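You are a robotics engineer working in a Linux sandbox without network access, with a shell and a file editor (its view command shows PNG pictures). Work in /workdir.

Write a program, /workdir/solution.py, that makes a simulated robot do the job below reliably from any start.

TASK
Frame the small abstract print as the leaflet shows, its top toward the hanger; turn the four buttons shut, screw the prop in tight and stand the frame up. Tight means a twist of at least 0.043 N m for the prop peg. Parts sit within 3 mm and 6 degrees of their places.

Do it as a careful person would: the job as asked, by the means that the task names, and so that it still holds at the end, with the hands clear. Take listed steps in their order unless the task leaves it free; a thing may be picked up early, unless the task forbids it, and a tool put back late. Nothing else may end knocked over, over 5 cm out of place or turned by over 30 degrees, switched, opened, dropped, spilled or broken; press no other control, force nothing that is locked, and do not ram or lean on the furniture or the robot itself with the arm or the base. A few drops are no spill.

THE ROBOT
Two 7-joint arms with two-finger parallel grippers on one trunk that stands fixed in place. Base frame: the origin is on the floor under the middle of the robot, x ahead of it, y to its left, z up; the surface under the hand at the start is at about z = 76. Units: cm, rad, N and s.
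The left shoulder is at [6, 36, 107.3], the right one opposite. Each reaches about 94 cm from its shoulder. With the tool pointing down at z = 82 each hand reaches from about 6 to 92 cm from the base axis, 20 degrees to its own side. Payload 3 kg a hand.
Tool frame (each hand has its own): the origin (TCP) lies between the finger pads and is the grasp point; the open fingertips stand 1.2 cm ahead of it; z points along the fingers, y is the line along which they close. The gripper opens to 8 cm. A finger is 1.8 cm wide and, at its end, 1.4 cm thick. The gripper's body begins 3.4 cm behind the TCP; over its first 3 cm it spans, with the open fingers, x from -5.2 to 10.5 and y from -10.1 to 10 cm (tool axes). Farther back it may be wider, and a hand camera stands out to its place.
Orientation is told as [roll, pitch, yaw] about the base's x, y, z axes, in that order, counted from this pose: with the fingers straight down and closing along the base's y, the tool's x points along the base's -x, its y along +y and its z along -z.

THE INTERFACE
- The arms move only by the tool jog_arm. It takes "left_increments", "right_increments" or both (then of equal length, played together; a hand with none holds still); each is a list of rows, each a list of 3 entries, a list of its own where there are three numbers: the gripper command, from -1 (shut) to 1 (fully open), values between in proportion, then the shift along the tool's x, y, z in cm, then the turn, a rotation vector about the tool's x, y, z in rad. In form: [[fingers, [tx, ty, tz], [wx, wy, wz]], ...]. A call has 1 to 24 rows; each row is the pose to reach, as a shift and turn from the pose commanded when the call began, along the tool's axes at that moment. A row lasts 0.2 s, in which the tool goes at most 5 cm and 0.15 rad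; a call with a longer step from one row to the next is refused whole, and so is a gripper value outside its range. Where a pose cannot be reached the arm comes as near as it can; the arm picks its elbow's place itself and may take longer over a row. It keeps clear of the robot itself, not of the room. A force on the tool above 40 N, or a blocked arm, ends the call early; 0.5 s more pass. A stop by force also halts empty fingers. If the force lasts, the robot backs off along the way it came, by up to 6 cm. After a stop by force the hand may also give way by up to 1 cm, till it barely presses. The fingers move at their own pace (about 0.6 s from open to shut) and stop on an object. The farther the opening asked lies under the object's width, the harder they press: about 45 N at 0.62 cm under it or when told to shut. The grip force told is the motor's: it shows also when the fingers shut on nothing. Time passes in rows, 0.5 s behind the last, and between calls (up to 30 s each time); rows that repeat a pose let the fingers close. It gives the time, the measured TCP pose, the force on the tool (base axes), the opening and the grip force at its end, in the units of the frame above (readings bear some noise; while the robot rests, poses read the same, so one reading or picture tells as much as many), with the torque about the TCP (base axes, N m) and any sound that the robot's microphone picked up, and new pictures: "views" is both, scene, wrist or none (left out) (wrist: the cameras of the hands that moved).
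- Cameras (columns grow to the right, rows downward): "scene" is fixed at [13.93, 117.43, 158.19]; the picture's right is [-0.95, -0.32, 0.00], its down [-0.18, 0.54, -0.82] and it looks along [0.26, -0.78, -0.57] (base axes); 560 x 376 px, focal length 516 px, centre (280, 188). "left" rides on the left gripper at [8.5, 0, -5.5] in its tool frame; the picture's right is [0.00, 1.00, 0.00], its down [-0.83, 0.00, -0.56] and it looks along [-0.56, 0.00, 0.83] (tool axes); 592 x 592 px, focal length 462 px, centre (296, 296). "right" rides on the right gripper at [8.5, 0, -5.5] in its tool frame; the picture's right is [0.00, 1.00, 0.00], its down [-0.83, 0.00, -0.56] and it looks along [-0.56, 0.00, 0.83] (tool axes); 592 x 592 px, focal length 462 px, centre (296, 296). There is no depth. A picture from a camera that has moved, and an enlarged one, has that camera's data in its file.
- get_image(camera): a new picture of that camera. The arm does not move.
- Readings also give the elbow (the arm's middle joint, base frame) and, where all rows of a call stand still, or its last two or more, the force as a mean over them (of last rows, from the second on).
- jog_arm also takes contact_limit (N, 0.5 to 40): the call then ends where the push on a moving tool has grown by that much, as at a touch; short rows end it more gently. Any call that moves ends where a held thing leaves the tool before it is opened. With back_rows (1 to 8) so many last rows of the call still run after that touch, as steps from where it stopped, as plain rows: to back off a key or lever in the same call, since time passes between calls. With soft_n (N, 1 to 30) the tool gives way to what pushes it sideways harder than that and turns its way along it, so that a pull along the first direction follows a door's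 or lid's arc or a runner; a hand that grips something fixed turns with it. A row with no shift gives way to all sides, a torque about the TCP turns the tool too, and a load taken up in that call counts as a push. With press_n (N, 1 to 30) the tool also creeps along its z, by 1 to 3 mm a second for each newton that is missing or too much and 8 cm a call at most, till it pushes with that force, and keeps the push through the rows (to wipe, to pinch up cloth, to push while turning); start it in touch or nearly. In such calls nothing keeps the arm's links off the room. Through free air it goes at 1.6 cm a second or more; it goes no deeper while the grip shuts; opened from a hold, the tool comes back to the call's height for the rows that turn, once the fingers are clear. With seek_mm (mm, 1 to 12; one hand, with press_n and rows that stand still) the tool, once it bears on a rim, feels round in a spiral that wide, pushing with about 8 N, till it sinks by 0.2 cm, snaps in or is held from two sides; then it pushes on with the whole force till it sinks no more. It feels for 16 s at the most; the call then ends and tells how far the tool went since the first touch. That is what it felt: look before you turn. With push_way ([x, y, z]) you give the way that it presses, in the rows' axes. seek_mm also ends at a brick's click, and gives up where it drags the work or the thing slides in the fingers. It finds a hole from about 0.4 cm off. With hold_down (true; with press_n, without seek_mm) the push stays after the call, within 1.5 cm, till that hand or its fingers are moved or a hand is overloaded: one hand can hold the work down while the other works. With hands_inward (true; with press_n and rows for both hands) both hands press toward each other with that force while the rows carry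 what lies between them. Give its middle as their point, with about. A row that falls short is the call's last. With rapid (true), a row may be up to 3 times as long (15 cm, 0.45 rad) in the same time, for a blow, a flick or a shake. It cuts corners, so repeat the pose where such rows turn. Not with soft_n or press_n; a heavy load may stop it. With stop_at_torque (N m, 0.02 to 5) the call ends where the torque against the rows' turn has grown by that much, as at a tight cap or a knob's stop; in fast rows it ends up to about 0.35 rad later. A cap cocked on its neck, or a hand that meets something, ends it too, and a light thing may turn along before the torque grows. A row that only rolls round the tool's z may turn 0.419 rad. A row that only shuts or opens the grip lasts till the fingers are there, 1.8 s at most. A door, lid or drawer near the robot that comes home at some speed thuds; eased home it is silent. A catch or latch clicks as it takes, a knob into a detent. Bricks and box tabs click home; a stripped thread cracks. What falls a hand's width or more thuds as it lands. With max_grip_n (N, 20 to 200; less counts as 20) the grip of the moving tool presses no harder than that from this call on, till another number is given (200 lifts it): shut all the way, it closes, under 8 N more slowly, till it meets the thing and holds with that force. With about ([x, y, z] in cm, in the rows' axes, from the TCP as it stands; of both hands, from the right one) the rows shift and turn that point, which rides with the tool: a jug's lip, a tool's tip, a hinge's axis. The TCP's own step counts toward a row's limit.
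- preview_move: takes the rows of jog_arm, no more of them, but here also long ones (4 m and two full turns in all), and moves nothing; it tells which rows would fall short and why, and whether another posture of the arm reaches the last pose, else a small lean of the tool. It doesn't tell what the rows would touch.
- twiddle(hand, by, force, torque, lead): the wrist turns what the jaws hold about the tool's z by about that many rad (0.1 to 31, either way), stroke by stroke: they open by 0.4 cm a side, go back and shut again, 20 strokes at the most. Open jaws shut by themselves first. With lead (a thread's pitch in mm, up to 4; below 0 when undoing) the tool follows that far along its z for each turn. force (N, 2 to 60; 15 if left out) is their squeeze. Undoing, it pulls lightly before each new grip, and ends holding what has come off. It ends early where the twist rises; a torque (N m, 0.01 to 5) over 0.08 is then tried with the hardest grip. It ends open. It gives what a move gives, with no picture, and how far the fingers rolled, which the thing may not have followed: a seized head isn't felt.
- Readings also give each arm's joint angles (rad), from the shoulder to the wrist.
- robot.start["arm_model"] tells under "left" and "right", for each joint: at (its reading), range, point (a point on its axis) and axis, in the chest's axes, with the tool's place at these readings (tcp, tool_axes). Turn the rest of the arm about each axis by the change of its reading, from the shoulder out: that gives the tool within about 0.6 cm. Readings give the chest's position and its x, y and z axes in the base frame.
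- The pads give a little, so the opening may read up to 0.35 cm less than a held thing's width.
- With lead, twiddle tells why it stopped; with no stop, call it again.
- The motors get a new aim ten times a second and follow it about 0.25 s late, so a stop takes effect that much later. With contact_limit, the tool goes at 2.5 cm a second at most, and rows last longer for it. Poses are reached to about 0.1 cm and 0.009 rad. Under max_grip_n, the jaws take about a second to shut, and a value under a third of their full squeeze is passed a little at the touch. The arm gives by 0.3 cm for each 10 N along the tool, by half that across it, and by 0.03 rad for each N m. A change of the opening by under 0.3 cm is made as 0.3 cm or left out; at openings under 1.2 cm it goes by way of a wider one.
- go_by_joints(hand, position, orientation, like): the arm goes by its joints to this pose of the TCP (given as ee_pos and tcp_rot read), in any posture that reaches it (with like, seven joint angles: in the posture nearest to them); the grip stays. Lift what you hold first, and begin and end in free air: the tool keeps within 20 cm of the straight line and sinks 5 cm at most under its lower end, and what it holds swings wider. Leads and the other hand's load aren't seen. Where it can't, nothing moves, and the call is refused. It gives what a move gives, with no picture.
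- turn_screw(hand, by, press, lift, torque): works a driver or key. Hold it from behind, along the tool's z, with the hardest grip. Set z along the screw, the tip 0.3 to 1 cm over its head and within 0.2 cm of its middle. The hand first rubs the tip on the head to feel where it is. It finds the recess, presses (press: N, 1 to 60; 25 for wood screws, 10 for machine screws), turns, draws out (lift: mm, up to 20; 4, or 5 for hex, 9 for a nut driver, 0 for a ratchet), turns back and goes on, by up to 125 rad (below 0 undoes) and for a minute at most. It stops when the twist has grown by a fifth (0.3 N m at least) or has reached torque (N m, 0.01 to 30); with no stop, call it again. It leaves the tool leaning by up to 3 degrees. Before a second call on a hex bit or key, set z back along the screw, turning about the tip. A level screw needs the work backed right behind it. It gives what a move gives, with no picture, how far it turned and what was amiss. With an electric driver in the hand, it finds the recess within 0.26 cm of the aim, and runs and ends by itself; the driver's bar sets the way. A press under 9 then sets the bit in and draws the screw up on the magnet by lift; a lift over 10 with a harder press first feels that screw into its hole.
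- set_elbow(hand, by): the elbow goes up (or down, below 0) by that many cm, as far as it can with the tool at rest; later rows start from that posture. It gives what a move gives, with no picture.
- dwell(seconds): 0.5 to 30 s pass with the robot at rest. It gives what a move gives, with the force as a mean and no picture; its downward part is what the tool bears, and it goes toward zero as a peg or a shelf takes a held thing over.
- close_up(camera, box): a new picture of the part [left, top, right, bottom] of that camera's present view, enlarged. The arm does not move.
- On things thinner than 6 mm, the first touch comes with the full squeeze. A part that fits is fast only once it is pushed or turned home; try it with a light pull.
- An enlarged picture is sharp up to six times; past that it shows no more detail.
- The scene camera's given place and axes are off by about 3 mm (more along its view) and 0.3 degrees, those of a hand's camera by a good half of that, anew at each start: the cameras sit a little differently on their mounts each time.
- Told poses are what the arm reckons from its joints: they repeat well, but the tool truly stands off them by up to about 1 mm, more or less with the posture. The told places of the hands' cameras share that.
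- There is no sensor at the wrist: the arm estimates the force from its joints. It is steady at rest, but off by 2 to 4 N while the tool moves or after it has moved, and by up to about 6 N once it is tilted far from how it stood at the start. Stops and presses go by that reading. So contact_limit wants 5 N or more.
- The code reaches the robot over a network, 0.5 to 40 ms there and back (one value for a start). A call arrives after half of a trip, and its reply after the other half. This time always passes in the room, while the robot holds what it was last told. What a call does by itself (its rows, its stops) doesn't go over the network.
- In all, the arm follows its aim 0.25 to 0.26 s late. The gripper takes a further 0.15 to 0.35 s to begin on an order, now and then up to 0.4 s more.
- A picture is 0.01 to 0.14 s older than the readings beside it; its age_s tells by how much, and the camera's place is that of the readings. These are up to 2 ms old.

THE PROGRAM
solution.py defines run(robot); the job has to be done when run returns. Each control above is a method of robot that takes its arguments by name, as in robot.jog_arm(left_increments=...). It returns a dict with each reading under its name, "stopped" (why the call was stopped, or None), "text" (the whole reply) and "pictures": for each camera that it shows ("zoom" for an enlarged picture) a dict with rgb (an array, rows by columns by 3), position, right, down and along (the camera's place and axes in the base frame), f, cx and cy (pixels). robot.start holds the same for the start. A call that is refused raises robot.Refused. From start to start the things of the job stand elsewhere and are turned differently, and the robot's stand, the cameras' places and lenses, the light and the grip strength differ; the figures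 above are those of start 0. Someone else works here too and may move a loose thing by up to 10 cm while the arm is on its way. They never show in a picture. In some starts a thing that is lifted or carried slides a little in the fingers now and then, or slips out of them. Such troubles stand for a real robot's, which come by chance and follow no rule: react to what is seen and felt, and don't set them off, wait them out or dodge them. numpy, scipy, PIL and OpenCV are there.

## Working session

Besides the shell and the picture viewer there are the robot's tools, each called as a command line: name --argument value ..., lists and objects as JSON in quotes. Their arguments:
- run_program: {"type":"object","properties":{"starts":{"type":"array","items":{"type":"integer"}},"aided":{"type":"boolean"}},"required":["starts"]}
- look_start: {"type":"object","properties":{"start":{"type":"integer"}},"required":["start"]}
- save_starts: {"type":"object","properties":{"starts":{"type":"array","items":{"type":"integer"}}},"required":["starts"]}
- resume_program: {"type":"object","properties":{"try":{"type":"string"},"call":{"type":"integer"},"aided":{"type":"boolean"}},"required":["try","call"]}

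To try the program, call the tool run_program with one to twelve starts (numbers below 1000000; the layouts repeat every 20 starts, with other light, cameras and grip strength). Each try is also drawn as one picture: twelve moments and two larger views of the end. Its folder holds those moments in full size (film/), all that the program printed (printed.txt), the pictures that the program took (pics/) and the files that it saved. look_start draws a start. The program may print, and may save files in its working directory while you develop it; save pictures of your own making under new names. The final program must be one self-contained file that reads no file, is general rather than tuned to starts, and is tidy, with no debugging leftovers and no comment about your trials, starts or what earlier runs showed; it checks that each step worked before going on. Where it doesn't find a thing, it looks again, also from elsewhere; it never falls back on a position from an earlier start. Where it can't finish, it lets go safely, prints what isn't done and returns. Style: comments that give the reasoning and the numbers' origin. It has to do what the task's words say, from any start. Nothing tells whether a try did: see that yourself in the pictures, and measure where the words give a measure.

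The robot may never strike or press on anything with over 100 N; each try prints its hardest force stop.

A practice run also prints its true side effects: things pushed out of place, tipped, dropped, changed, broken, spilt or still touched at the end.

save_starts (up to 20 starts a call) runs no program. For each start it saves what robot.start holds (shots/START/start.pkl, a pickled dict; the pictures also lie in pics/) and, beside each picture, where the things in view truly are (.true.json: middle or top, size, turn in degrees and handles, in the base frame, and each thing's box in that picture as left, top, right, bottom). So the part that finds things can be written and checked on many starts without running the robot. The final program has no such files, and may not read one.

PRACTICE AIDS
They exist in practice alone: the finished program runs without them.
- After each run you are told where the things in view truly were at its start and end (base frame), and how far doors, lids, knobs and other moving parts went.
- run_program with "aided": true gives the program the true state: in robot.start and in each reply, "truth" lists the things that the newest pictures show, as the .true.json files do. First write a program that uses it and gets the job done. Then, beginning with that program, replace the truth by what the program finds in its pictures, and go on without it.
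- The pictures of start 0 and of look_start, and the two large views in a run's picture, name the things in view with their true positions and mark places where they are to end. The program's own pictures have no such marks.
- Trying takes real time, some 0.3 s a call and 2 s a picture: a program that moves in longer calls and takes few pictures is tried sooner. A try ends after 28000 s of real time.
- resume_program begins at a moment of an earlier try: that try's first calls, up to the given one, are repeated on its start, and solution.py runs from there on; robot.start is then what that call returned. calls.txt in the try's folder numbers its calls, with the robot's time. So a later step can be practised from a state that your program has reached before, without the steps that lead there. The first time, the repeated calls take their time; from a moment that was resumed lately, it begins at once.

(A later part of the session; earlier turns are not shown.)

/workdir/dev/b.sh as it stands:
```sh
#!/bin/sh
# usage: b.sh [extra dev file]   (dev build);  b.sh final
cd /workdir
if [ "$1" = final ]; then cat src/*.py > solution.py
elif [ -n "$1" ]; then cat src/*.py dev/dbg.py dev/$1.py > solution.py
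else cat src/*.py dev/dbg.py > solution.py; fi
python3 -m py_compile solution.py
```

run_program --starts '[188,191,194,195,196,198,199,180]' --aided true

```text
start 188: the program ran to its end; ended at 744 s after 365 calls; force stops 0; side effects: none; picture: runs/099_start188/film.png
truly, at the start (base frame, cm): small photo frame middle [55.7, 5.1, 77.1], turned -89.0 degrees; small pane middle [41.5, 41.6, 78.7], turned -91.0 degrees; window mount middle [41.3, 25.6, 78.7], turned -91.0 degrees; small abstract print middle [40.8, -18.6, 78.7], turned -89.0 degrees; small backing board middle [41.2, -34.6, 79.2], turned 91.0 degrees; prop peg middle [53.7, -26.2, 80.7], turned -89.0 degrees; checked cloth middle [64.9, -33.2, 76.6], its own corners [[71.4, -37.8, 76.5], [73.1, -40.6, 76.3], [73.6, -40.0, 76.1], [65.2, -32.1, 77.0]], 26% lying open; spray bottle trigger middle [57.4, 48.6, 98.5], turned to -0.0 degrees (shut 0.0, open 20.0); print board middle [43.5, -26.5, 77.6], turned -89.0 degrees; upper left turn button middle [60.0, 12.4, 78.6], turned to 0.0 degrees (shut 0.0, open 180.0); sand abstract print middle [75.6, -18.3, 76.0], its own corners [[61.4, -6.9, 76.0], [60.2, -27.9, 76.0], [89.8, -29.7, 76.0], [91.1, -8.7, 76.0]], 100% lying open; kitten print middle [75.8, -18.2, 76.1], its own corners [[61.6, -6.9, 76.1], [60.5, -27.9, 76.1], [90.1, -29.4, 76.1], [91.2, -8.5, 76.1]], 100% lying open; rust abstract print middle [76.1, -18.1, 76.1], its own corners [[61.7, -6.9, 76.1], [60.7, -27.9, 76.1], [90.4, -29.2, 76.1], [91.4, -8.2, 76.1]], 100% lying open; spray bottle middle [58.0, 45.0, 89.5], turned -80.0 degrees; framing leaflet middle [80.0, 11.8, 88.4], turned -90.0 degrees; marker cap middle [67.5, 33.0, 76.9], turned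 -108.0 degrees
truly, at the end (base frame, cm): small photo frame middle [55.2, 2.2, 86.3], turned 90.0 degrees; small pane middle [55.1, 2.3, 86.2], turned -90.0 degrees; window mount middle [55.4, 2.3, 86.1], turned -90.0 degrees; small abstract print middle [55.7, 2.3, 86.0], turned -90.0 degrees; small backing board middle [56.5, 2.3, 86.0], turned 90.0 degrees; prop peg middle [58.1, 2.3, 77.7], turned -86.0 degrees; spray bottle trigger middle [57.4, 48.6, 98.5], turned to -0.0 degrees (shut 0.0, open 20.0); spray bottle middle [58.0, 45.0, 89.5], turned -80.0 degrees; pane board middle [41.4, 33.6, 77.3], turned -91.0 degrees
truly, parts that move: spray bottle trigger turns from 0 (shut) to 20 (open) degrees: -0 at the start, -0 to -0 on the way, -0 at the end; upper left turn button turns from 0 (shut) to 180 (open) degrees: 0 at the start, 0 to 90.5 on the way, 90.5 at the end; left table drawer slides from 0 (shut) to 340 (open) mm: 0 at the start, 0 to 0 on the way, 0 at the end; lower left turn button turns from 0 (shut) to 180 (open) degrees: 0 at the start, 0 to 90.4 on the way, 90.4 at the end; lower right turn button turns from 0 (shut) to 180 (open) degrees: 0 at the start, 0 to 91.3 on the way, 91.3 at the end; upper right turn button turns from 0 (shut) to 180 (open) degrees: 0 at the start, 0 to 91.1 on the way, 91.1 at the end
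The print is framed and the frame stands.
draw(0.0 0.7) pinch1.42 deep3.5  dip+0(F0.6 T-0.10) 0.02 0.01  0.02 0.03 draw(-1.5 0.7) pinch1.45 deep3.5  dip+0(F0.1 T0.01) 0.02 0.00  -0.02 -0.01 b-2 b-1 b0 b0 pm0.25 pm0.06 pm0.07 tilt 38/0.85 tilt 109/0.81

start 191: the program ran to its end; ended at 776 s after 390 calls; force stops 1, the hardest at 40 N; side effects: none; picture: runs/099_start191/film.png
truly, at the start (base frame, cm): small photo frame middle [50.0, 1.7, 77.1], turned 97.0 degrees; small pane middle [41.0, 36.7, 78.7], turned -87.0 degrees; window mount middle [41.8, 20.7, 78.7], turned -87.0 degrees; small abstract print middle [41.3, -21.6, 78.7], turned -92.0 degrees; small backing board middle [40.7, -37.6, 79.2], turned 88.0 degrees; prop peg middle [53.6, -29.9, 80.7], turned -92.0 degrees; upper right turn button middle [42.7, 8.0, 78.6], turned to 0.0 degrees (shut 0.0, open 180.0); lower right turn button middle [53.1, 9.3, 78.6], turned to 0.0 degrees (shut 0.0, open 180.0); pane board middle [41.4, 28.7, 77.3], turned -87.0 degrees; checked cloth middle [64.9, -38.2, 76.6], its own corners [[71.4, -42.8, 76.5], [73.1, -45.6, 76.3], [73.7, -45.0, 76.1], [65.2, -37.1, 77.0]], 26% lying open; print board middle [43.5, -29.7, 77.6], turned -92.0 degrees; spray bottle trigger middle [57.4, 43.6, 98.5], turned to -0.0 degrees (shut 0.0, open 20.0); upper left turn button middle [46.4, -6.0, 78.6], turned to 0.0 degrees (shut 0.0, open 180.0); lower left turn button middle [56.8, -4.7, 78.6], turned to 0.0 degrees (shut 0.0, open 180.0); spray bottle middle [58.0, 40.0, 89.5], turned -80.0 degrees; dry-wipe marker middle [62.6, 29.6, 76.9], turned -108.0 degrees
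truly, at the end (base frame, cm): small photo frame middle [55.6, -0.8, 86.3], turned 90.0 degrees; small pane middle [55.5, -0.7, 86.2], turned -90.0 degrees; window mount middle [55.8, -0.7, 86.1], turned -90.0 degrees; small abstract print middle [56.1, -0.7, 86.0], turned -90.0 degrees; small backing board middle [56.9, -0.7, 85.9], turned 90.0 degrees; prop peg middle [58.5, -0.7, 77.7], turned -83.0 degrees; spray bottle trigger middle [57.4, 43.6, 98.5], turned to -0.0 degrees (shut 0.0, open 20.0); spray bottle middle [58.0, 40.0, 89.5], turned -80.0 degrees
truly, parts that move: upper right turn button turns from 0 (shut) to 180 (open) degrees: 0 at the start, 0 to 91.6 on the way, 91.6 at the end; lower right turn button turns from 0 (shut) to 180 (open) degrees: 0 at the start, 0 to 90.6 on the way, 90.6 at the end; spray bottle trigger turns from 0 (shut) to 20 (open) degrees: -0 at the start, -0 to -0 on the way, -0 at the end; upper left turn button turns from 0 (shut) to 180 (open) degrees: 0 at the start, 0 to 89.8 on the way, 89.8 at the end; lower left turn button turns from 0 (shut) to 180 (open) degrees: 0 at the start, 0 to 88.3 on the way, 88.3 at the end; left table drawer slides from 0 (shut) to 340 (open) mm: 0 at the start, 0 to 0 on the way, 0 at the end; right table drawer slides from 0 (shut) to 340 (open) mm: 0 at the start, 0 to 0 on the way, 0 at the end
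83 FORCESTOP ['draw', 'pick_by_edge', 'bring_pane'] stopped in row 2 (left hand): the force on the tool passed its limit at 40 N (the readings
The print is framed and the frame stands.
draw(-0.0 0.7) draw(-0.0 0.7) pinch1.47 deep3.5  dip+0(F-0.9 T0.09) 0.06 0.07  0.03 0.05 draw(-1.5 0.8) pinch1.47 deep3.5  dip+0(F0.0 T0.01) 0.02 0.03  -0.02 -0.03 b-0 b3 b5 b6 pm0.19 pm0.05 pm0.01 tilt 37/0.71 tilt 109/0.75

start 194: the program ran to its end; ended at 773 s after 372 calls; force stops 0; side effects: none; picture: runs/099_start194/film.png
truly, at the start (base frame, cm): small photo frame middle [60.7, 6.4, 77.1], turned -95.0 degrees; small pane middle [45.9, 43.0, 78.7], turned -87.0 degrees; window mount middle [46.6, 27.0, 78.7], turned -87.0 degrees; small abstract print middle [47.1, -14.9, 78.8], turned -89.0 degrees; small backing board middle [47.5, -30.9, 79.3], turned 91.0 degrees; prop peg middle [59.9, -22.4, 80.8], turned -88.0 degrees; spray bottle trigger middle [62.4, 48.6, 98.5], turned to -0.0 degrees (shut 0.0, open 20.0); print board middle [49.8, -22.8, 77.6], turned -89.0 degrees; upper right turn button middle [66.5, -1.3, 78.6], turned to 0.0 degrees (shut 0.0, open 180.0); lower right turn button middle [56.1, -0.4, 78.6], turned to 0.0 degrees (shut 0.0, open 180.0); lower left turn button middle [55.3, 14.1, 78.6], turned to 0.0 degrees (shut 0.0, open 180.0); checked cloth middle [69.8, -33.3, 76.6], its own corners [[76.5, -37.8, 76.5], [78.1, -40.6, 76.3], [78.7, -40.0, 76.1], [70.2, -32.2, 76.9]], 26% lying open; pane board middle [46.3, 35.0, 77.3], turned -87.0 degrees; spray bottle middle [63.0, 45.0, 89.5], turned -80.0 degrees; sand abstract print middle [80.7, -18.3, 76.0], its own corners [[66.5, -6.9, 76.0], [65.2, -27.9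, 76.0], [94.9, -29.6, 76.0], [96.1, -8.7, 76.0]], 100% lying open; kitten print middle [80.9, -18.1, 76.1], its own corners [[66.6, -6.9, 76.1], [65.5, -27.9, 76.1], [95.1, -29.4, 76.1], [96.2, -8.4, 76.1]], 100% lying open
truly, at the end (base frame, cm): small photo frame middle [61.1, 6.2, 86.4], turned 90.0 degrees; small pane middle [61.1, 6.2, 86.3], turned -90.0 degrees; window mount middle [61.4, 6.3, 86.2], turned -90.0 degrees; small abstract print middle [61.7, 6.3, 86.1], turned -90.0 degrees; small backing board middle [62.4, 6.3, 85.8], turned 90.0 degrees; prop peg middle [64.2, 6.3, 77.7], turned -86.0 degrees; spray bottle trigger middle [62.4, 48.6, 98.5], turned to -0.0 degrees (shut 0.0, open 20.0); spray bottle middle [63.0, 45.0, 89.5], turned -80.0 degrees; pane board middle [46.3, 35.0, 77.3], turned -87.0 degrees
truly, parts that move: spray bottle trigger turns from 0 (shut) to 20 (open) degrees: -0 at the start, -0 to -0 on the way, -0 at the end; upper right turn button turns from 0 (shut) to 180 (open) degrees: 0 at the start, 0 to 91.1 on the way, 91.1 at the end; lower right turn button turns from 0 (shut) to 180 (open) degrees: 0 at the start, 0 to 92.2 on the way, 92.2 at the end; lower left turn button turns from 0 (shut) to 180 (open) degrees: 0 at the start, 0 to 89.5 on the way, 89.5 at the end; upper left turn button turns from 0 (shut) to 180 (open) degrees: 0 at the start, 0 to 89.5 on the way, 89.5 at the end; left table drawer slides from 0 (shut) to 340 (open) mm: 0 at the start, 0 to 0 on the way, 0 at the end; right table drawer slides from 0 (shut) to 340 (open) mm: 0 at the start, 0 to 0 on the way, 0 at the end
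The print is framed and the frame stands.
draw(-0.0 0.7) pinch1.38 deep3.5  dip+0(F-1.2 T0.12) -0.01 0.00  0.01 0.00 draw(-1.6 0.7) pinch1.45 deep3.5  dip+0(F-1.0 T-0.06) -0.04 -0.04  0.00 0.01 b0 b2 b4 b3 pm0.10 pm0.01 pm0.04 tilt 38/0.87 tilt 109/0.70

start 195: the program ran to its end; ended at 791 s after 393 calls; force stops 0; side effects: none; picture: runs/099_start195/film.png
truly, at the start (base frame, cm): small photo frame middle [59.3, 9.7, 77.1], turned 85.0 degrees; small pane middle [52.0, 45.3, 78.7], turned -88.0 degrees; window mount middle [52.6, 29.3, 78.7], turned -88.0 degrees; small abstract print middle [51.0, -10.4, 78.7], turned -87.0 degrees; small backing board middle [51.9, -26.3, 79.2], turned 93.0 degrees; prop peg middle [64.1, -17.8, 80.7], turned -87.0 degrees; print board middle [53.9, -18.2, 77.6], turned -87.0 degrees; spray bottle trigger middle [67.4, 53.6, 98.5], turned to -0.0 degrees (shut 0.0, open 20.0); upper right turn button middle [53.4, 17.4, 78.6], turned to 0.0 degrees (shut 0.0, open 180.0); upper left turn button middle [54.2, 2.9, 78.6], turned to 0.0 degrees (shut 0.0, open 180.0); pane board middle [52.3, 37.3, 77.3], turned -88.0 degrees; lower left turn button middle [64.7, 2.0, 78.6], turned to 0.0 degrees (shut 0.0, open 180.0); lower right turn button middle [63.9, 16.6, 78.6], turned to 0.0 degrees (shut 0.0, open 180.0); checked cloth middle [74.8, -28.2, 76.6], its own corners [[81.4, -32.8, 76.5], [83.1, -35.6, 76.3], [83.6, -35.0, 76.1], [75.2, -27.1, 77.0]], 26% lying open; spray bottle middle [68.0, 50.0, 89.5], turned -80.0 degrees; right table drawer middle [59.7, -33.3, 67.1], slid to 0.0 (shut 0.0, open 34.0)
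truly, at the end (base frame, cm): small photo frame middle [65.6, 7.6, 86.3], turned 90.0 degrees; small abstract print middle [66.1, 7.7, 86.0], turned -90.0 degrees; small backing board middle [66.9, 7.7, 86.0], turned 90.0 degrees; prop peg middle [68.5, 7.7, 77.7], turned -86.0 degrees; spray bottle trigger middle [67.4, 53.6, 98.5], turned to -0.0 degrees (shut 0.0, open 20.0)
truly, parts that move: spray bottle trigger turns from 0 (shut) to 20 (open) degrees: -0 at the start, -0 to -0 on the way, -0 at the end; upper right turn button turns from 0 (shut) to 180 (open) degrees: 0 at the start, 0 to 91.2 on the way, 91.2 at the end; upper left turn button turns from 0 (shut) to 180 (open) degrees: 0 at the start, 0 to 90 on the way, 90 at the end; lower left turn button turns from 0 (shut) to 180 (open) degrees: 0 at the start, 0 to 89.2 on the way, 89.2 at the end; lower right turn button turns from 0 (shut) to 180 (open) degrees: 0 at the start, 0 to 90.9 on the way, 90.9 at the end; right table drawer slides from 0 (shut) to 340 (open) mm: 0 at the start, 0 to 0 on the way, 0 at the end; left table drawer slides from 0 (shut) to 340 (open) mm: 0 at the start, 0 to 0 on the way, 0 at the end
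The print is framed and the frame stands.
draw(-0.0 0.7) pinch1.42 deep3.5  dip+0(F0.2 T0.06) 0.00 0.02  0.01 0.01 draw(-0.8 0.7) draw(-0.3 0.3) pinch1.44 deep3.5  dip+0(F0.2 T0.16) 0.00 -0.02  0.02 0.02 b0 b3 b4 b4 pm0.23 pm0.05 pm0.07 tilt 38/0.84 tilt 109/0.75

start 196: the program ran to its end; ended at 817 s after 403 calls; force stops 0; side effects: none; picture: runs/099_start196/film.png
truly, at the start (base frame, cm): small photo frame middle [56.0, 17.3, 77.1], turned 90.0 degrees; small pane middle [45.9, 53.1, 78.7], turned -87.0 degrees; window mount middle [46.9, 37.2, 78.7], turned -87.0 degrees; small abstract print middle [45.7, 0.1, 78.7], turned -89.0 degrees; small backing board middle [45.9, -15.9, 79.2], turned 91.0 degrees; prop peg middle [58.5, -7.6, 80.7], turned -89.0 degrees; print board middle [48.3, -7.9, 77.6], turned -89.0 degrees; upper left turn button middle [51.5, 10.1, 78.6], turned to 0.0 degrees (shut 0.0, open 180.0); upper right turn button middle [49.6, 24.6, 78.6], turned to 0.0 degrees (shut 0.0, open 180.0); lower left turn button middle [62.0, 10.1, 78.6], turned to 0.0 degrees (shut 0.0, open 180.0); pane board middle [46.4, 45.2, 77.3], turned -87.0 degrees; lower right turn button middle [60.1, 24.5, 78.6], turned to 0.0 degrees (shut 0.0, open 180.0); checked cloth middle [69.9, -18.2, 76.6], its own corners [[76.4, -22.8, 76.5], [78.1, -25.6, 76.3], [78.6, -25.0, 76.1], [70.2, -17.1, 77.0]], 26% lying open; spray bottle trigger middle [62.4, 63.6, 98.5], turned to -0.0 degrees (shut 0.0, open 20.0); spray bottle middle [63.0, 60.0, 89.5], turned -80.0 degrees; right table drawer middle [54.7, -23.3, 67.1], slid to 0.0 (shut 0.0, open 34.0)
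truly, at the end (base frame, cm): small photo frame middle [60.2, 18.1, 86.3], turned 90.0 degrees; small pane middle [60.1, 18.2, 86.2], turned -90.0 degrees; window mount middle [60.4, 18.2, 86.1], turned -90.0 degrees; small abstract print middle [60.7, 18.2, 86.0], turned -90.0 degrees; small backing board middle [61.5, 18.2, 86.0], turned 90.0 degrees; prop peg middle [63.1, 18.2, 77.7], turned -85.0 degrees; spray bottle trigger middle [62.4, 63.6, 98.5], turned to -0.0 degrees (shut 0.0, open 20.0); pane board middle [46.4, 45.2, 77.3], turned -87.0 degrees; spray bottle middle [63.0, 60.0, 89.5], turned -80.0 degrees
truly, parts that move: upper left turn button turns from 0 (shut) to 180 (open) degrees: 0 at the start, 0 to 90.3 on the way, 90.3 at the end; upper right turn button turns from 0 (shut) to 180 (open) degrees: 0 at the start, 0 to 91.3 on the way, 91.3 at the end; lower left turn button turns from 0 (shut) to 180 (open) degrees: 0 at the start, 0 to 90.4 on the way, 90.4 at the end; lower right turn button turns from 0 (shut) to 180 (open) degrees: 0 at the start, 0 to 91.6 on the way, 91.6 at the end; spray bottle trigger turns from 0 (shut) to 20 (open) degrees: -0 at the start, -0 to -0 on the way, -0 at the end; right table drawer slides from 0 (shut) to 340 (open) mm: 0 at the start, 0 to 0 on the way, 0 at the end; left table drawer slides from 0 (shut) to 340 (open) mm: 0 at the start, 0 to 0 on the way, 0 at the end
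28 SHORT right [ 57.   17.2 104.2] [ 53.   17.2 108.6]  can: row 5 (row 5: the arm is stretched; short by 2.3 cm and 0.035 rad)']
The print is framed and the frame stands.
draw(-0.0 0.7) draw(-0.0 0.4) pinch1.41 deep3.5  dip+0(F0.1 T-0.19) 0.04 0.06  0.03 0.04 draw(-1.5 0.7) pinch1.45 deep3.5  dip+0(F0.9 T-0.13) 0.03 0.01  0.02 0.03 b1 b1 b2 b2 pm0.10 pm0.03 pm0.29 pm0.32 pm0.03 pm0.01 tilt 39/0.90 tilt 109/0.80

start 198: the program ran to its end; ended at 751 s after 380 calls; force stops 0; side effects: none; picture: runs/099_start198/film.png
truly, at the start (base frame, cm): small photo frame middle [51.8, 8.4, 77.1], turned 82.0 degrees; small pane middle [41.0, 47.9, 78.7], turned -86.0 degrees; window mount middle [42.1, 31.9, 78.7], turned -86.0 degrees; small abstract print middle [40.9, -11.2, 78.7], turned -89.0 degrees; small backing board middle [41.3, -27.2, 79.2], turned 91.0 degrees; prop peg middle [53.9, -19.0, 80.7], turned -89.0 degrees; spray bottle middle [58.0, 50.0, 89.5], turned -80.0 degrees; pane board middle [41.6, 39.9, 77.3], turned -86.0 degrees; dry-wipe marker middle [62.6, 39.6, 76.9], turned -108.0 degrees; upper right turn button middle [46.4, 16.5, 78.6], turned to 0.0 degrees (shut 0.0, open 180.0); lower right turn button middle [56.8, 15.0, 78.6], turned to 0.0 degrees (shut 0.0, open 180.0); marker cap middle [67.5, 38.0, 76.9], turned -108.0 degrees; checked cloth middle [64.9, -28.2, 76.6], its own corners [[71.4, -32.8, 76.5], [73.1, -35.6, 76.3], [73.6, -35.0, 76.1], [65.2, -27.1, 77.0]], 26% lying open; tumbler middle [73.0, 41.0, 80.6], turned -90.0 degrees; left table drawer middle [49.7, 24.0, 67.1], slid to 0.0 (shut 0.0, open 34.0); sand abstract print middle [75.6, -13.3, 76.0], its own corners [[61.5, -1.9,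 76.0], [60.2, -22.9, 76.0], [89.8, -24.7, 76.0], [91.1, -3.7, 76.0]], 100% lying open
truly, at the end (base frame, cm): small photo frame middle [55.8, 8.9, 86.3], turned 90.0 degrees; small pane middle [55.7, 9.0, 86.2], turned -90.0 degrees; window mount middle [56.0, 9.0, 86.1], turned -90.0 degrees; small abstract print middle [56.3, 9.0, 86.0], turned -90.0 degrees; small backing board middle [57.1, 8.9, 85.9], turned 90.0 degrees; prop peg middle [58.7, 8.9, 77.7], turned -88.0 degrees; spray bottle trigger middle [57.4, 53.6, 98.5], turned to -0.0 degrees (shut 0.0, open 20.0); spray bottle middle [58.0, 50.0, 89.5], turned -80.0 degrees; pane board middle [41.6, 39.9, 77.3], turned -86.0 degrees
truly, parts that move: upper right turn button turns from 0 (shut) to 180 (open) degrees: 0 at the start, 0 to 91.3 on the way, 91.3 at the end; lower right turn button turns from 0 (shut) to 180 (open) degrees: 0 at the start, 0 to 92.6 on the way, 92.6 at the end; left table drawer slides from 0 (shut) to 340 (open) mm: 0 at the start, 0 to 0 on the way, 0 at the end; upper left turn button turns from 0 (shut) to 180 (open) degrees: 0 at the start, 0 to 89.4 on the way, 89.4 at the end; lower left turn button turns from 0 (shut) to 180 (open) degrees: 0 at the start, 0 to 89.4 on the way, 89.4 at the end; spray bottle trigger turns from 0 (shut) to 20 (open) degrees: -0 at the start, -0 to -0 on the way, -0 at the end
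The print is framed and the frame stands.
draw(-0.1 0.7) pinch1.36 deep3.5  dip+0(F0.6 T-0.10) 0.07 0.07  0.09 0.08 draw(-1.0 0.7) pinch1.49 deep3.5  dip+0(F0.3 T-0.03) 0.05 0.03  -0.00 -0.01 b-2 b-0 b2 b1 pm0.10 pm0.01 pm0.01 tilt 37/0.79 tilt 109/0.70

start 199: the program ran to its end; ended at 767 s after 378 calls; force stops 0; side effects: none; picture: runs/099_start199/film.png
truly, at the start (base frame, cm): small photo frame middle [52.1, 3.8, 77.1], turned -84.0 degrees; small pane middle [37.2, 38.2, 78.7], turned -95.0 degrees; window mount middle [35.9, 22.3, 78.7], turned -95.0 degrees; small abstract print middle [36.5, -20.3, 78.7], turned -90.0 degrees; small backing board middle [36.6, -36.3, 79.2], turned 90.0 degrees; prop peg middle [49.2, -28.1, 80.7], turned -90.0 degrees; lower left turn button middle [45.4, 10.4, 78.6], turned to 0.0 degrees (shut 0.0, open 180.0); spray bottle middle [53.0, 40.0, 89.5], turned -80.0 degrees; upper left turn button middle [55.9, 11.4, 78.6], turned to 0.0 degrees (shut 0.0, open 180.0); pane board middle [36.5, 30.3, 77.3], turned -95.0 degrees; dry-wipe marker middle [57.6, 29.6, 76.9], turned -108.0 degrees; checked cloth middle [59.9, -38.2, 76.6], its own corners [[66.4, -42.8, 76.5], [68.1, -45.6, 76.3], [68.6, -45.0, 76.1], [60.2, -37.1, 77.0]], 26% lying open; marker cap middle [62.5, 28.0, 76.9], turned -108.0 degrees; sand abstract print middle [70.6, -23.3, 76.0], its own corners [[56.4, -11.9, 76.0], [55.2, -32.9, 76.0], [84.8, -34.7, 76.0], [86.1, -13.7, 76.0]], 100% lying open; kitten print middle [70.8, -23.2, 76.1], its own corners [[56.6, -11.9, 76.1], [55.5, -32.9, 76.1], [85.1, -34.4, 76.1], [86.2, -13.5, 76.1]], 100% lying open; lower right turn button middle [48.9, -3.8, 78.6],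 turned to 0.0 degrees (shut 0.0, open 180.0)
truly, at the end (base frame, cm): small photo frame middle [51.0, -0.2, 86.3], turned 90.0 degrees; small pane middle [50.9, -0.1, 86.2], turned -90.0 degrees; window mount middle [51.2, -0.1, 86.1], turned -90.0 degrees; small abstract print middle [51.5, -0.1, 86.0], turned -90.0 degrees; small backing board middle [52.3, -0.1, 86.0], turned 90.0 degrees; prop peg middle [53.9, -0.1, 77.7], turned -85.0 degrees; spray bottle trigger middle [52.4, 43.6, 98.5], turned to -0.0 degrees (shut 0.0, open 20.0); spray bottle middle [53.0, 40.0, 89.5], turned -80.0 degrees; pane board middle [36.6, 30.3, 77.3], turned -95.0 degrees
truly, parts that move: lower left turn button turns from 0 (shut) to 180 (open) degrees: 0 at the start, 0 to 89.9 on the way, 89.9 at the end; upper left turn button turns from 0 (shut) to 180 (open) degrees: 0 at the start, 0 to 90.8 on the way, 90.6 at the end; lower right turn button turns from 0 (shut) to 180 (open) degrees: 0 at the start, 0 to 92.3 on the way, 92.3 at the end; left table drawer slides from 0 (shut) to 340 (open) mm: 0 at the start, 0 to 0 on the way, 0 at the end; upper right turn button turns from 0 (shut) to 180 (open) degrees: 0 at the start, 0 to 92.1 on the way, 92.1 at the end; spray bottle trigger turns from 0 (shut) to 20 (open) degrees: -0 at the start, -0 to -0 on the way, -0 at the end
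The print is framed and the frame stands.
draw(0.1 0.7) draw(0.0 0.3) pinch1.38 deep1.4  dip+0(F-0.4 T-0.13) -0.05 -0.04  -0.02 0.00 draw(-1.0 0.7) draw(-0.3 0.4) pinch1.39 deep3.5 ih(0.4 -0.0)  dip+0(F-0.7 T0.12) -0.09 -0.05  0.02 0.02 b-2 b-0 b1 b0 pm0.10 pm0.06 pm0.03 tilt 38/0.75 tilt 109/0.75

start 180: the program ran to its end; ended at 786 s after 380 calls; force stops 0; side effects: none; picture: runs/099_start180/film.png
truly, at the start (base frame, cm): small photo frame middle [51.3, 15.6, 77.1], turned 83.0 degrees; small pane middle [48.0, 50.0, 78.7], turned -90.0 degrees; window mount middle [48.0, 34.0, 78.7], turned -90.0 degrees; small abstract print middle [45.9, -6.7, 78.7], turned -89.0 degrees; small backing board middle [46.1, -22.7, 79.2], turned 91.0 degrees; prop peg middle [58.8, -14.5, 80.7], turned -89.0 degrees; spray bottle trigger middle [62.4, 58.6, 98.5], turned to -0.0 degrees (shut 0.0, open 20.0); upper left turn button middle [46.0, 8.9, 78.6], turned to 0.0 degrees (shut 0.0, open 180.0); spray bottle middle [63.0, 55.0, 89.5], turned -80.0 degrees; print board middle [48.5, -14.7, 77.6], turned -89.0 degrees; lower right turn button middle [56.1, 22.3, 78.6], turned to 0.0 degrees (shut 0.0, open 180.0); lower left turn button middle [56.4, 7.7, 78.6], turned to 0.0 degrees (shut 0.0, open 180.0); pane board middle [48.0, 42.0, 77.3], turned -90.0 degrees; upper right turn button middle [45.7, 23.5, 78.6], turned to 0.0 degrees (shut 0.0, open 180.0); dry-wipe marker middle [67.6, 44.6, 76.9], turned -108.0 degrees; marker cap middle [72.5, 43.0, 76.9], turned -108.0 degrees
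truly, at the end (base frame, cm): small photo frame middle [60.1, 13.5, 86.3], turned 90.0 degrees; small pane middle [60.0, 13.6, 86.2], turned -90.0 degrees; window mount middle [60.3, 13.6, 86.1], turned -90.0 degrees; small abstract print middle [60.6, 13.6, 86.0], turned -90.0 degrees; small backing board middle [61.4, 13.5, 86.0], turned 90.0 degrees; prop peg middle [63.0, 13.5, 77.7], turned -85.0 degrees; spray bottle trigger middle [62.4, 58.6, 98.5], turned to -0.0 degrees (shut 0.0, open 20.0); spray bottle middle [63.0, 55.0, 89.5], turned -80.0 degrees; pane board middle [48.0, 42.0, 77.3], turned -90.0 degrees
truly, parts that move: spray bottle trigger turns from 0 (shut) to 20 (open) degrees: -0 at the start, -0 to -0 on the way, -0 at the end; upper left turn button turns from 0 (shut) to 180 (open) degrees: 0 at the start, 0 to 90.3 on the way, 90.3 at the end; lower right turn button turns from 0 (shut) to 180 (open) degrees: 0 at the start, 0 to 92.4 on the way, 92.4 at the end; lower left turn button turns from 0 (shut) to 180 (open) degrees: 0 at the start, 0 to 89.1 on the way, 89.1 at the end; upper right turn button turns from 0 (shut) to 180 (open) degrees: 0 at the start, 0 to 91.2 on the way, 91.2 at the end; left table drawer slides from 0 (shut) to 340 (open) mm: 0 at the start, 0 to 0 on the way, 0 at the end; right table drawer slides from 0 (shut) to 340 (open) mm: 0 at the start, 0 to 0 on the way, 0 at the end
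The print is framed and the frame stands.
draw(-0.0 0.7) pinch1.35 deep3.5  dip+0(F1.9 T-0.17) 0.04 0.04  0.02 0.04 draw(-1.5 0.7) pinch1.38 deep3.5  dip+0(F-0.6 T0.08) 0.01 0.01  -0.01 0.00 b1 b3 b5 b5 pm0.08 pm0.04 pm0.02 tilt 37/0.72 tilt 109/0.71
```

```bash
cd /workdir; dev/b.sh final; md5sum solution.py dev/final_0a013c5f.py; python3 dev/lint.py; grep -n -E "open\(|pickle|truth|LOG|NOTE" solution.py; grep -n "print(" solution.py
```

```text
0a013c5f53e239bb415d2896bd69546b  solution.py
0a013c5f53e239bb415d2896bd69546b  dev/final_0a013c5f.py
local unused backing_edges {'eye'}
self calls not methods: {'frame'}
lines 1400 longest 138
1130:    def bring_print(self, hand):
1398:                print(f"Stopped: {trouble}. Not done: {', '.join(name for name, _ in steps)}.")
1400:    print("The print is framed and the frame stands.")
```

run_program --starts '[168,171,174,175,176,178,179]'

```text
start 168: the program ran to its end; ended at 823 s after 407 calls; force stops 0; side effects: none; picture: runs/100_start168/film.png
truly, at the start (base frame, cm): small photo frame middle [55.7, 5.1, 77.1], turned -89.0 degrees; small pane middle [41.5, 41.6, 78.7], turned -91.0 degrees; window mount middle [41.3, 25.6, 78.7], turned -91.0 degrees; small abstract print middle [40.8, -18.6, 78.7], turned -89.0 degrees; small backing board middle [41.2, -34.6, 79.2], turned 91.0 degrees; prop peg middle [53.7, -26.2, 80.7], turned -89.0 degrees; spray bottle trigger middle [57.4, 48.6, 98.5], turned to -0.0 degrees (shut 0.0, open 20.0); spray bottle middle [58.0, 45.0, 89.5], turned -80.0 degrees; lower left turn button middle [49.5, 12.2, 78.6], turned to 0.0 degrees (shut 0.0, open 180.0); upper left turn button middle [60.0, 12.4, 78.6], turned to 0.0 degrees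 (shut 0.0, open 180.0); dry-wipe marker middle [62.6, 34.6, 76.9], turned -108.0 degrees; checked cloth middle [64.9, -33.2, 76.6], its own corners [[71.4, -37.8, 76.5], [73.1, -40.6, 76.3], [73.6, -40.0, 76.1], [65.2, -32.1, 77.0]], 26% lying open; pane board middle [41.4, 33.6, 77.3], turned -91.0 degrees; marker cap middle [67.5, 33.0, 76.9], turned -108.0 degrees; print board middle [43.5, -26.5, 77.6], turned -89.0 degrees; tumbler middle [73.0, 36.0, 80.6], turned -90.0 degrees
truly, at the end (base frame, cm): small photo frame middle [55.7, 0.4, 86.3], turned 90.0 degrees; small pane middle [55.6, 0.5, 86.2], turned -90.0 degrees; window mount middle [55.9, 0.5, 86.1], turned -90.0 degrees; small abstract print middle [56.2, 0.5, 86.0], turned -90.0 degrees; small backing board middle [57.0, 0.3, 85.9], turned 90.0 degrees; prop peg middle [58.6, 0.3, 77.7], turned -87.0 degrees; spray bottle trigger middle [57.4, 48.6, 98.5], turned to -0.0 degrees (shut 0.0, open 20.0); spray bottle middle [58.0, 45.0, 89.5], turned -80.0 degrees; pane board middle [41.4, 33.6, 77.3], turned -91.0 degrees
truly, parts that move: spray bottle trigger turns from 0 (shut) to 20 (open) degrees: -0 at the start, -0 to -0 on the way, -0 at the end; lower left turn button turns from 0 (shut) to 180 (open) degrees: 0 at the start, 0 to 90.7 on the way, 90.7 at the end; upper left turn button turns from 0 (shut) to 180 (open) degrees: 0 at the start, 0 to 90.8 on the way, 90.6 at the end; lower right turn button turns from 0 (shut) to 180 (open) degrees: 0 at the start, 0 to 92.4 on the way, 92.4 at the end; upper right turn button turns from 0 (shut) to 180 (open) degrees: 0 at the start, 0 to 91.7 on the way, 91.7 at the end; left table drawer slides from 0 (shut) to 340 (open) mm: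 0 at the start, 0 to 0 on the way, 0 at the end; right table drawer slides from 0 (shut) to 340 (open) mm: 0 at the start, 0 to 0 on the way, 0 at the end
The print is framed and the frame stands.

start 171: the program ran to its end; ended at 819 s after 403 calls; force stops 0; side effects: none; picture: runs/100_start171/film.png
truly, at the start (base frame, cm): small photo frame middle [50.0, 1.7, 77.1], turned 97.0 degrees; small pane middle [41.0, 36.7, 78.7], turned -87.0 degrees; window mount middle [41.8, 20.7, 78.7], turned -87.0 degrees; small abstract print middle [41.3, -21.6, 78.7], turned -92.0 degrees; small backing board middle [40.7, -37.6, 79.2], turned 88.0 degrees; prop peg middle [53.6, -29.9, 80.7], turned -92.0 degrees; spray bottle trigger middle [57.4, 43.6, 98.5], turned to -0.0 degrees (shut 0.0, open 20.0); spray bottle middle [58.0, 40.0, 89.5], turned -80.0 degrees; print board middle [43.5, -29.7, 77.6], turned -92.0 degrees; upper left turn button middle [46.4, -6.0, 78.6], turned to 0.0 degrees (shut 0.0, open 180.0); lower left turn button middle [56.8, -4.7, 78.6], turned to 0.0 degrees (shut 0.0, open 180.0); dry-wipe marker middle [62.6, 29.6, 76.9], turned -108.0 degrees; lower right turn button middle [53.1, 9.3, 78.6], turned to 0.0 degrees (shut 0.0, open 180.0); marker cap middle [67.5, 28.0, 76.9], turned -108.0 degrees; tumbler middle [73.0, 31.0, 80.6], turned -90.0 degrees; framing leaflet middle [80.1, 6.2, 88.4], turned -91.0 degrees
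truly, at the end (base frame, cm): small photo frame middle [55.5, -0.8, 86.3], turned 90.0 degrees; small pane middle [55.4, -0.7, 86.2], turned -90.0 degrees; window mount middle [55.7, -0.7, 86.1], turned -90.0 degrees; small abstract print middle [56.0, -0.7, 86.0], turned -90.0 degrees; small backing board middle [56.8, -0.7, 86.0], turned 90.0 degrees; prop peg middle [58.4, -0.7, 77.7], turned -82.0 degrees; spray bottle trigger middle [57.4, 43.6, 98.5], turned to -0.0 degrees (shut 0.0, open 20.0); spray bottle middle [58.0, 40.0, 89.5], turned -80.0 degrees
truly, parts that move: spray bottle trigger turns from 0 (shut) to 20 (open) degrees: -0 at the start, -0 to -0 on the way, -0 at the end; upper left turn button turns from 0 (shut) to 180 (open) degrees: 0 at the start, 0 to 89.2 on the way, 89.2 at the end; lower left turn button turns from 0 (shut) to 180 (open) degrees: 0 at the start, 0 to 89.5 on the way, 89.5 at the end; lower right turn button turns from 0 (shut) to 180 (open) degrees: 0 at the start, 0 to 91.2 on the way, 91.2 at the end; upper right turn button turns from 0 (shut) to 180 (open) degrees: 0 at the start, 0 to 90.5 on the way, 90.5 at the end; left table drawer slides from 0 (shut) to 340 (open) mm: 0 at the start, 0 to 0 on the way, 0 at the end
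The print is framed and the frame stands.

start 174: the program ran to its end; ended at 812 s after 394 calls; force stops 0; side effects: none; picture: runs/100_start174/film.png
truly, at the start (base frame, cm): small photo frame middle [60.7, 6.4, 77.1], turned -95.0 degrees; small pane middle [45.9, 43.0, 78.7], turned -87.0 degrees; window mount middle [46.6, 27.0, 78.7], turned -87.0 degrees; small abstract print middle [47.1, -14.9, 78.8], turned -89.0 degrees; small backing board middle [47.5, -30.9, 79.3], turned 91.0 degrees; prop peg middle [59.9, -22.5, 80.8], turned -88.0 degrees; spray bottle middle [63.0, 45.0, 89.5], turned -80.0 degrees; dry-wipe marker middle [67.6, 34.6, 76.9], turned -108.0 degrees; upper left turn button middle [65.8, 13.2, 78.6], turned to 0.0 degrees (shut 0.0, open 180.0); marker cap middle [72.5, 33.0, 76.9], turned -108.0 degrees; lower left turn button middle [55.3, 14.1, 78.6], turned to 0.0 degrees (shut 0.0, open 180.0); tumbler middle [78.0, 36.0, 80.6], turned -90.0 degrees; print board middle [49.8, -22.8, 77.6], turned -89.0 degrees; lower right turn button middle [56.1, -0.4, 78.6], turned to 0.0 degrees (shut 0.0, open 180.0); upper right turn button middle [66.5, -1.3, 78.6], turned to 0.0 degrees (shut 0.0, open 180.0); framing leaflet middle [85.0, 11.8, 88.4], turned -90.0 degrees
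truly, at the end (base frame, cm): small photo frame middle [61.0, 6.2, 86.3], turned 90.0 degrees; small pane middle [61.0, 6.3, 86.2], turned -90.0 degrees; window mount middle [61.2, 6.3, 86.1], turned -90.0 degrees; small abstract print middle [61.5, 6.3, 86.0], turned -90.0 degrees; small backing board middle [62.4, 6.3, 86.0], turned 90.0 degrees; prop peg middle [64.0, 6.3, 77.7], turned -85.0 degrees; spray bottle middle [63.0, 45.0, 89.5], turned -80.0 degrees; pane board middle [46.3, 35.0, 77.3], turned -87.0 degrees
truly, parts that move: upper left turn button turns from 0 (shut) to 180 (open) degrees: 0 at the start, 0 to 90.5 on the way, 90.5 at the end; lower left turn button turns from 0 (shut) to 180 (open) degrees: 0 at the start, 0 to 89.3 on the way, 89.3 at the end; lower right turn button turns from 0 (shut) to 180 (open) degrees: 0 at the start, 0 to 92.3 on the way, 92.3 at the end; upper right turn button turns from 0 (shut) to 180 (open) degrees: 0 at the start, 0 to 90.8 on the way, 90.8 at the end; left table drawer slides from 0 (shut) to 340 (open) mm: 0 at the start, 0 to 0 on the way, 0 at the end
The print is framed and the frame stands.

start 175: the program ran to its end; ended at 799 s after 387 calls; force stops 0; side effects: none; picture: runs/100_start175/film.png
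truly, at the start (base frame, cm): small photo frame middle [59.3, 9.7, 77.1], turned 85.0 degrees; small pane middle [52.0, 45.3, 78.7], turned -88.0 degrees; window mount middle [52.6, 29.3, 78.7], turned -88.0 degrees; small abstract print middle [51.0, -10.4, 78.7], turned -87.0 degrees; small backing board middle [51.9, -26.3, 79.2], turned 93.0 degrees; prop peg middle [64.1, -17.8, 80.7], turned -87.0 degrees; spray bottle trigger middle [67.4, 53.6, 98.5], turned to -0.0 degrees (shut 0.0, open 20.0); spray bottle middle [68.0, 50.0, 89.5], turned -80.0 degrees; pane board middle [52.3, 37.3, 77.3], turned -88.0 degrees; lower right turn button middle [63.9, 16.6, 78.6], turned to 0.0 degrees (shut 0.0, open 180.0); dry-wipe marker middle [72.6, 39.6, 76.9], turned -108.0 degrees; print board middle [53.9, -18.2, 77.6], turned -87.0 degrees; upper right turn button middle [53.4, 17.4, 78.6], turned to 0.0 degrees (shut 0.0, open 180.0); lower left turn button middle [64.7, 2.0, 78.6], turned to 0.0 degrees (shut 0.0, open 180.0); upper left turn button middle [54.2, 2.9, 78.6], turned to 0.0 degrees (shut 0.0, open 180.0); marker cap middle [77.5, 38.0, 76.9], turned -108.0 degrees
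truly, at the end (base frame, cm): small photo frame middle [64.8, 9.2, 86.3], turned 90.0 degrees; window mount middle [65.0, 9.3, 86.2], turned -90.0 degrees; small abstract print middle [65.3, 9.3, 86.1], turned -90.0 degrees; small backing board middle [66.1, 9.3, 85.9], turned 90.0 degrees; prop peg middle [67.8, 9.3, 77.7], turned -85.0 degrees; spray bottle trigger middle [67.4, 53.6, 98.5], turned to -0.0 degrees (shut 0.0, open 20.0)
truly, parts that move: spray bottle trigger turns from 0 (shut) to 20 (open) degrees: -0 at the start, -0 to -0 on the way, -0 at the end; lower right turn button turns from 0 (shut) to 180 (open) degrees: 0 at the start, 0 to 91.9 on the way, 91.9 at the end; upper right turn button turns from 0 (shut) to 180 (open) degrees: 0 at the start, 0 to 90.6 on the way, 90.6 at the end; lower left turn button turns from 0 (shut) to 180 (open) degrees: 0 at the start, 0 to 88.2 on the way, 88.2 at the end; upper left turn button turns from 0 (shut) to 180 (open) degrees: 0 at the start, 0 to 88.7 on the way, 88.7 at the end; left table drawer slides from 0 (shut) to 340 (open) mm: 0 at the start, 0 to 0 on the way, 0 at the end; right table drawer slides from 0 (shut) to 340 (open) mm: 0 at the start, 0 to 0 on the way, 0 at the end
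The print is framed and the frame stands.

start 176: the program ran to its end; ended at 832 s after 417 calls; force stops 0; side effects: none; picture: runs/100_start176/film.png
truly, at the start (base frame, cm): small photo frame middle [56.0, 17.3, 77.1], turned 90.0 degrees; small pane middle [45.9, 53.2, 78.7], turned -87.0 degrees; window mount middle [46.9, 37.2, 78.7], turned -87.0 degrees; small abstract print middle [45.7, 0.1, 78.7], turned -89.0 degrees; small backing board middle [45.9, -15.9, 79.2], turned 91.0 degrees; prop peg middle [58.5, -7.6, 80.7], turned -89.0 degrees; pane board middle [46.4, 45.2, 77.3], turned -87.0 degrees; upper right turn button middle [49.6, 24.6, 78.6], turned to 0.0 degrees (shut 0.0, open 180.0); lower left turn button middle [62.0, 10.1, 78.6], turned to 0.0 degrees (shut 0.0, open 180.0); spray bottle trigger middle [62.4, 63.6, 98.5], turned to -0.0 degrees (shut 0.0, open 20.0); lower right turn button middle [60.1, 24.5, 78.6], turned to 0.0 degrees (shut 0.0, open 180.0); spray bottle middle [63.0, 60.0, 89.5], turned -80.0 degrees; checked cloth middle [69.9, -18.2, 76.6], its own corners [[76.4, -22.8, 76.5], [78.1, -25.6, 76.3], [78.7, -25.0, 76.1], [70.2, -17.1, 77.0]], 26% lying open; sand abstract print middle [80.7, -3.3, 76.0], its own corners [[66.5, 8.1, 76.0], [65.2, -12.9, 76.0], [94.9, -14.6, 76.0], [96.1, 6.3, 76.0]], 100% lying open; kitten print middle [80.9, -3.1, 76.1], its own corners [[66.6, 8.1, 76.1], [65.5, -12.9, 76.1], [95.1, -14.4, 76.1], [96.2, 6.6, 76.1]], 100% lying open; rust abstract print middle [81.1, -3.0, 76.1], its own corners [[66.7, 8.1, 76.1], [65.7, -12.9, 76.1], [95.4, -14.2, 76.1], [96.4, 6.8, 76.1]], 100% lying open
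truly, at the end (base frame, cm): small photo frame middle [60.3, 18.2, 86.3], turned 90.0 degrees; small pane middle [60.3, 18.2, 86.2], turned -90.0 degrees; window mount middle [60.5, 18.3, 86.1], turned -90.0 degrees; small abstract print middle [60.8, 18.3, 86.0], turned -90.0 degrees; small backing board middle [61.6, 18.2, 85.9], turned 90.0 degrees; prop peg middle [63.3, 18.2, 77.7], turned -85.0 degrees; spray bottle trigger middle [62.4, 63.6, 98.5], turned to -0.0 degrees (shut 0.0, open 20.0); pane board middle [46.4, 45.2, 77.3], turned -87.0 degrees; spray bottle middle [63.0, 60.0, 89.5], turned -80.0 degrees
truly, parts that move: upper right turn button turns from 0 (shut) to 180 (open) degrees: 0 at the start, 0 to 91.3 on the way, 91.3 at the end; lower left turn button turns from 0 (shut) to 180 (open) degrees: 0 at the start, 0 to 89.4 on the way, 89.4 at the end; spray bottle trigger turns from 0 (shut) to 20 (open) degrees: -0 at the start, -0 to -0 on the way, -0 at the end; lower right turn button turns from 0 (shut) to 180 (open) degrees: 0 at the start, 0 to 92.5 on the way, 92.5 at the end; left table drawer slides from 0 (shut) to 340 (open) mm: 0 at the start, 0 to 0 on the way, 0 at the end; upper left turn button turns from 0 (shut) to 180 (open) degrees: 0 at the start, 0 to 89.2 on the way, 89.2 at the end; right table drawer slides from 0 (shut) to 340 (open) mm: 0 at the start, 0 to 0 on the way, 0 at the end
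The print is framed and the frame stands.

start 178: the program ran to its end; ended at 737 s after 370 calls; force stops 0; side effects: none; picture: runs/100_start178/film.png
truly, at the start (base frame, cm): small photo frame middle [51.8, 8.4, 77.1], turned 82.0 degrees; small pane middle [41.0, 47.9, 78.7], turned -86.0 degrees; window mount middle [42.1, 31.9, 78.7], turned -86.0 degrees; small abstract print middle [40.9, -11.2, 78.7], turned -89.0 degrees; small backing board middle [41.3, -27.2, 79.2], turned 91.0 degrees; prop peg middle [53.9, -19.0, 80.7], turned -89.0 degrees; spray bottle middle [58.0, 50.0, 89.5], turned -80.0 degrees; framing leaflet middle [78.7, 16.0, 88.4], turned -88.0 degrees; marker cap middle [67.5, 38.0, 76.9], turned -108.0 degrees; lower right turn button middle [56.8, 15.0, 78.6], turned to 0.0 degrees (shut 0.0, open 180.0); dry-wipe marker middle [62.6, 39.6, 76.9], turned -108.0 degrees; tumbler middle [73.0, 41.0, 80.6], turned -90.0 degrees; print board middle [43.6, -19.2, 77.6], turned -89.0 degrees; upper right turn button middle [46.4, 16.5, 78.6], turned to 0.0 degrees (shut 0.0, open 180.0); checked cloth middle [64.9, -28.2, 76.6], its own corners [[71.4, -32.8, 76.5], [73.1, -35.6, 76.3], [73.6, -35.0, 76.1], [65.2, -27.1, 77.0]], 26% lying open; lower left turn button middle [56.7, 0.5, 78.6], turned to 0.0 degrees (shut 0.0, open 180.0)
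truly, at the end (base frame, cm): small photo frame middle [55.5, 8.8, 86.3], turned 90.0 degrees; small pane middle [55.5, 8.9, 86.2], turned -90.0 degrees; window mount middle [55.7, 8.9, 86.1], turned -90.0 degrees; small abstract print middle [56.0, 8.9, 86.0], turned -90.0 degrees; small backing board middle [56.8, 8.8, 85.9], turned 90.0 degrees; prop peg middle [58.5, 8.9, 77.7], turned -85.0 degrees; spray bottle middle [58.0, 50.0, 89.5], turned -80.0 degrees; pane board middle [41.6, 39.9, 77.3], turned -86.0 degrees
truly, parts that move: lower right turn button turns from 0 (shut) to 180 (open) degrees: 0 at the start, 0 to 92 on the way, 92 at the end; upper right turn button turns from 0 (shut) to 180 (open) degrees: 0 at the start, 0 to 91.8 on the way, 91.8 at the end; lower left turn button turns from 0 (shut) to 180 (open) degrees: 0 at the start, 0 to 89.1 on the way, 89.1 at the end; upper left turn button turns from 0 (shut) to 180 (open) degrees: 0 at the start, 0 to 89.8 on the way, 89.8 at the end; left table drawer slides from 0 (shut) to 340 (open) mm: 0 at the start, 0 to 0 on the way, 0 at the end; right table drawer slides from 0 (shut) to 340 (open) mm: 0 at the start, 0 to 0 on the way, 0 at the end
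The print is framed and the frame stands.

start 179: the program ran to its end; ended at 760 s after 373 calls; force stops 0; side effects: none; picture: runs/100_start179/film.png
truly, at the start (base frame, cm): small photo frame middle [52.1, 3.8, 77.1], turned -84.0 degrees; small pane middle [37.2, 38.2, 78.7], turned -95.0 degrees; window mount middle [35.9, 22.3, 78.7], turned -95.0 degrees; small abstract print middle [36.5, -20.3, 78.7], turned -90.0 degrees; small backing board middle [36.6, -36.3, 79.2], turned 90.0 degrees; prop peg middle [49.3, -28.1, 80.7], turned -90.0 degrees; spray bottle trigger middle [52.4, 43.6, 98.5], turned to -0.0 degrees (shut 0.0, open 20.0); upper left turn button middle [55.8, 11.4, 78.6], turned to 0.0 degrees (shut 0.0, open 180.0); print board middle [39.1, -28.3, 77.6], turned -90.0 degrees; checked cloth middle [59.9, -38.2, 76.6], its own corners [[66.4, -42.8, 76.5], [68.1, -45.6, 76.3], [68.7, -45.0, 76.1], [60.2, -37.1, 77.0]], 26% lying open; framing leaflet middle [75.0, 6.8, 88.4], turned -90.0 degrees; spray bottle middle [53.0, 40.0, 89.5], turned -80.0 degrees; marker cap middle [62.5, 28.0, 76.9], turned -108.0 degrees; dry-wipe marker middle [57.6, 29.6, 76.9], turned -108.0 degrees; tumbler middle [68.0, 31.0, 80.6], turned -90.0 degrees; sand abstract print middle [70.7, -23.3, 76.0], its own corners [[56.5, -11.9, 76.0], [55.2, -32.9, 76.0], [84.9, -34.6, 76.0], [86.1, -13.7, 76.0]], 100% lying open
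truly, at the end (base frame, cm): small photo frame middle [50.7, -0.6, 86.3], turned 90.0 degrees; small pane middle [50.6, -0.5, 86.2], turned -90.0 degrees; window mount middle [50.9, -0.7, 86.1], turned -90.0 degrees; small abstract print middle [51.2, -0.5, 86.0], turned -90.0 degrees; small backing board middle [52.0, -0.6, 86.0], turned 90.0 degrees; prop peg middle [53.6, -0.6, 77.7], turned -84.0 degrees; spray bottle middle [53.0, 40.0, 89.5], turned -80.0 degrees; pane board middle [36.5, 30.3, 77.3], turned -95.0 degrees
truly, parts that move: spray bottle trigger turns from 0 (shut) to 20 (open) degrees: -0 at the start, -0 to -0 on the way, -0 at the end; upper left turn button turns from 0 (shut) to 180 (open) degrees: 0 at the start, 0 to 89.9 on the way, 89.9 at the end; upper right turn button turns from 0 (shut) to 180 (open) degrees: 0 at the start, 0 to 91.6 on the way, 91.6 at the end; lower left turn button turns from 0 (shut) to 180 (open) degrees: 0 at the start, 0 to 88.6 on the way, 88.6 at the end; lower right turn button turns from 0 (shut) to 180 (open) degrees: 0 at the start, 0 to 92.3 on the way, 92.3 at the end; left table drawer slides from 0 (shut) to 340 (open) mm: 0 at the start, 0 to 0 on the way, 0 at the end; right table drawer slides from 0 (shut) to 340 (open) mm: 0 at the start, 0 to 0 on the way, 0 at the end
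The print is framed and the frame stands.
```

```bash
cd /workdir; md5sum solution.py; for d in runs/099_start*; do grep -a -A1 " twi " $d/log.txt | tail -1 | cut -c1-230; done; python3 - <<'E'
from PIL import Image
import glob
ims=[]
for s in (168,171,174,179):
    f=sorted(glob.glob(f'/workdir/runs/100_start{s}/pics/*_right.png'))[-1]
    ims.append(Image.open(f).convert('RGB').resize((400,400)))
W=Image.new('RGB',(1600,400))
for i,m in enumerate(ims): W.paste(m,(400*i,0))
W.save('/workdir/dev/last_ends.png')
E
```

```text
0a013c5f53e239bb415d2896bd69546b  solution.py
    ['fingers rolled: 0.035', 'strokes: 2', 'stopped: the twist at the wrist rose to the torque asked for']
    ['fingers rolled: 0.035', 'strokes: 2', 'stopped: the twist at the wrist rose to the torque asked for']
    ['stops so far: 1, the hardest at 40 N', 'fingers rolled: 0.035', 'strokes: 2', 'stopped: the twist at the wrist rose to the torque asked for']
    ['fingers rolled: 0.035', 'strokes: 2', 'stopped: the twist at the wrist rose to the torque asked for']
    ['fingers rolled: 0.035', 'strokes: 2', 'stopped: the twist at the wrist rose to the torque asked for']
    ['fingers rolled: 0.052', 'strokes: 2', 'stopped: the twist at the wrist rose to the torque asked for']
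    ['fingers rolled: 0.035', 'strokes: 2', 'stopped: the twist at the wrist rose to the torque asked for']
    ['fingers rolled: 0.035', 'strokes: 2', 'stopped: the twist at the wrist rose to the torque asked for']
```

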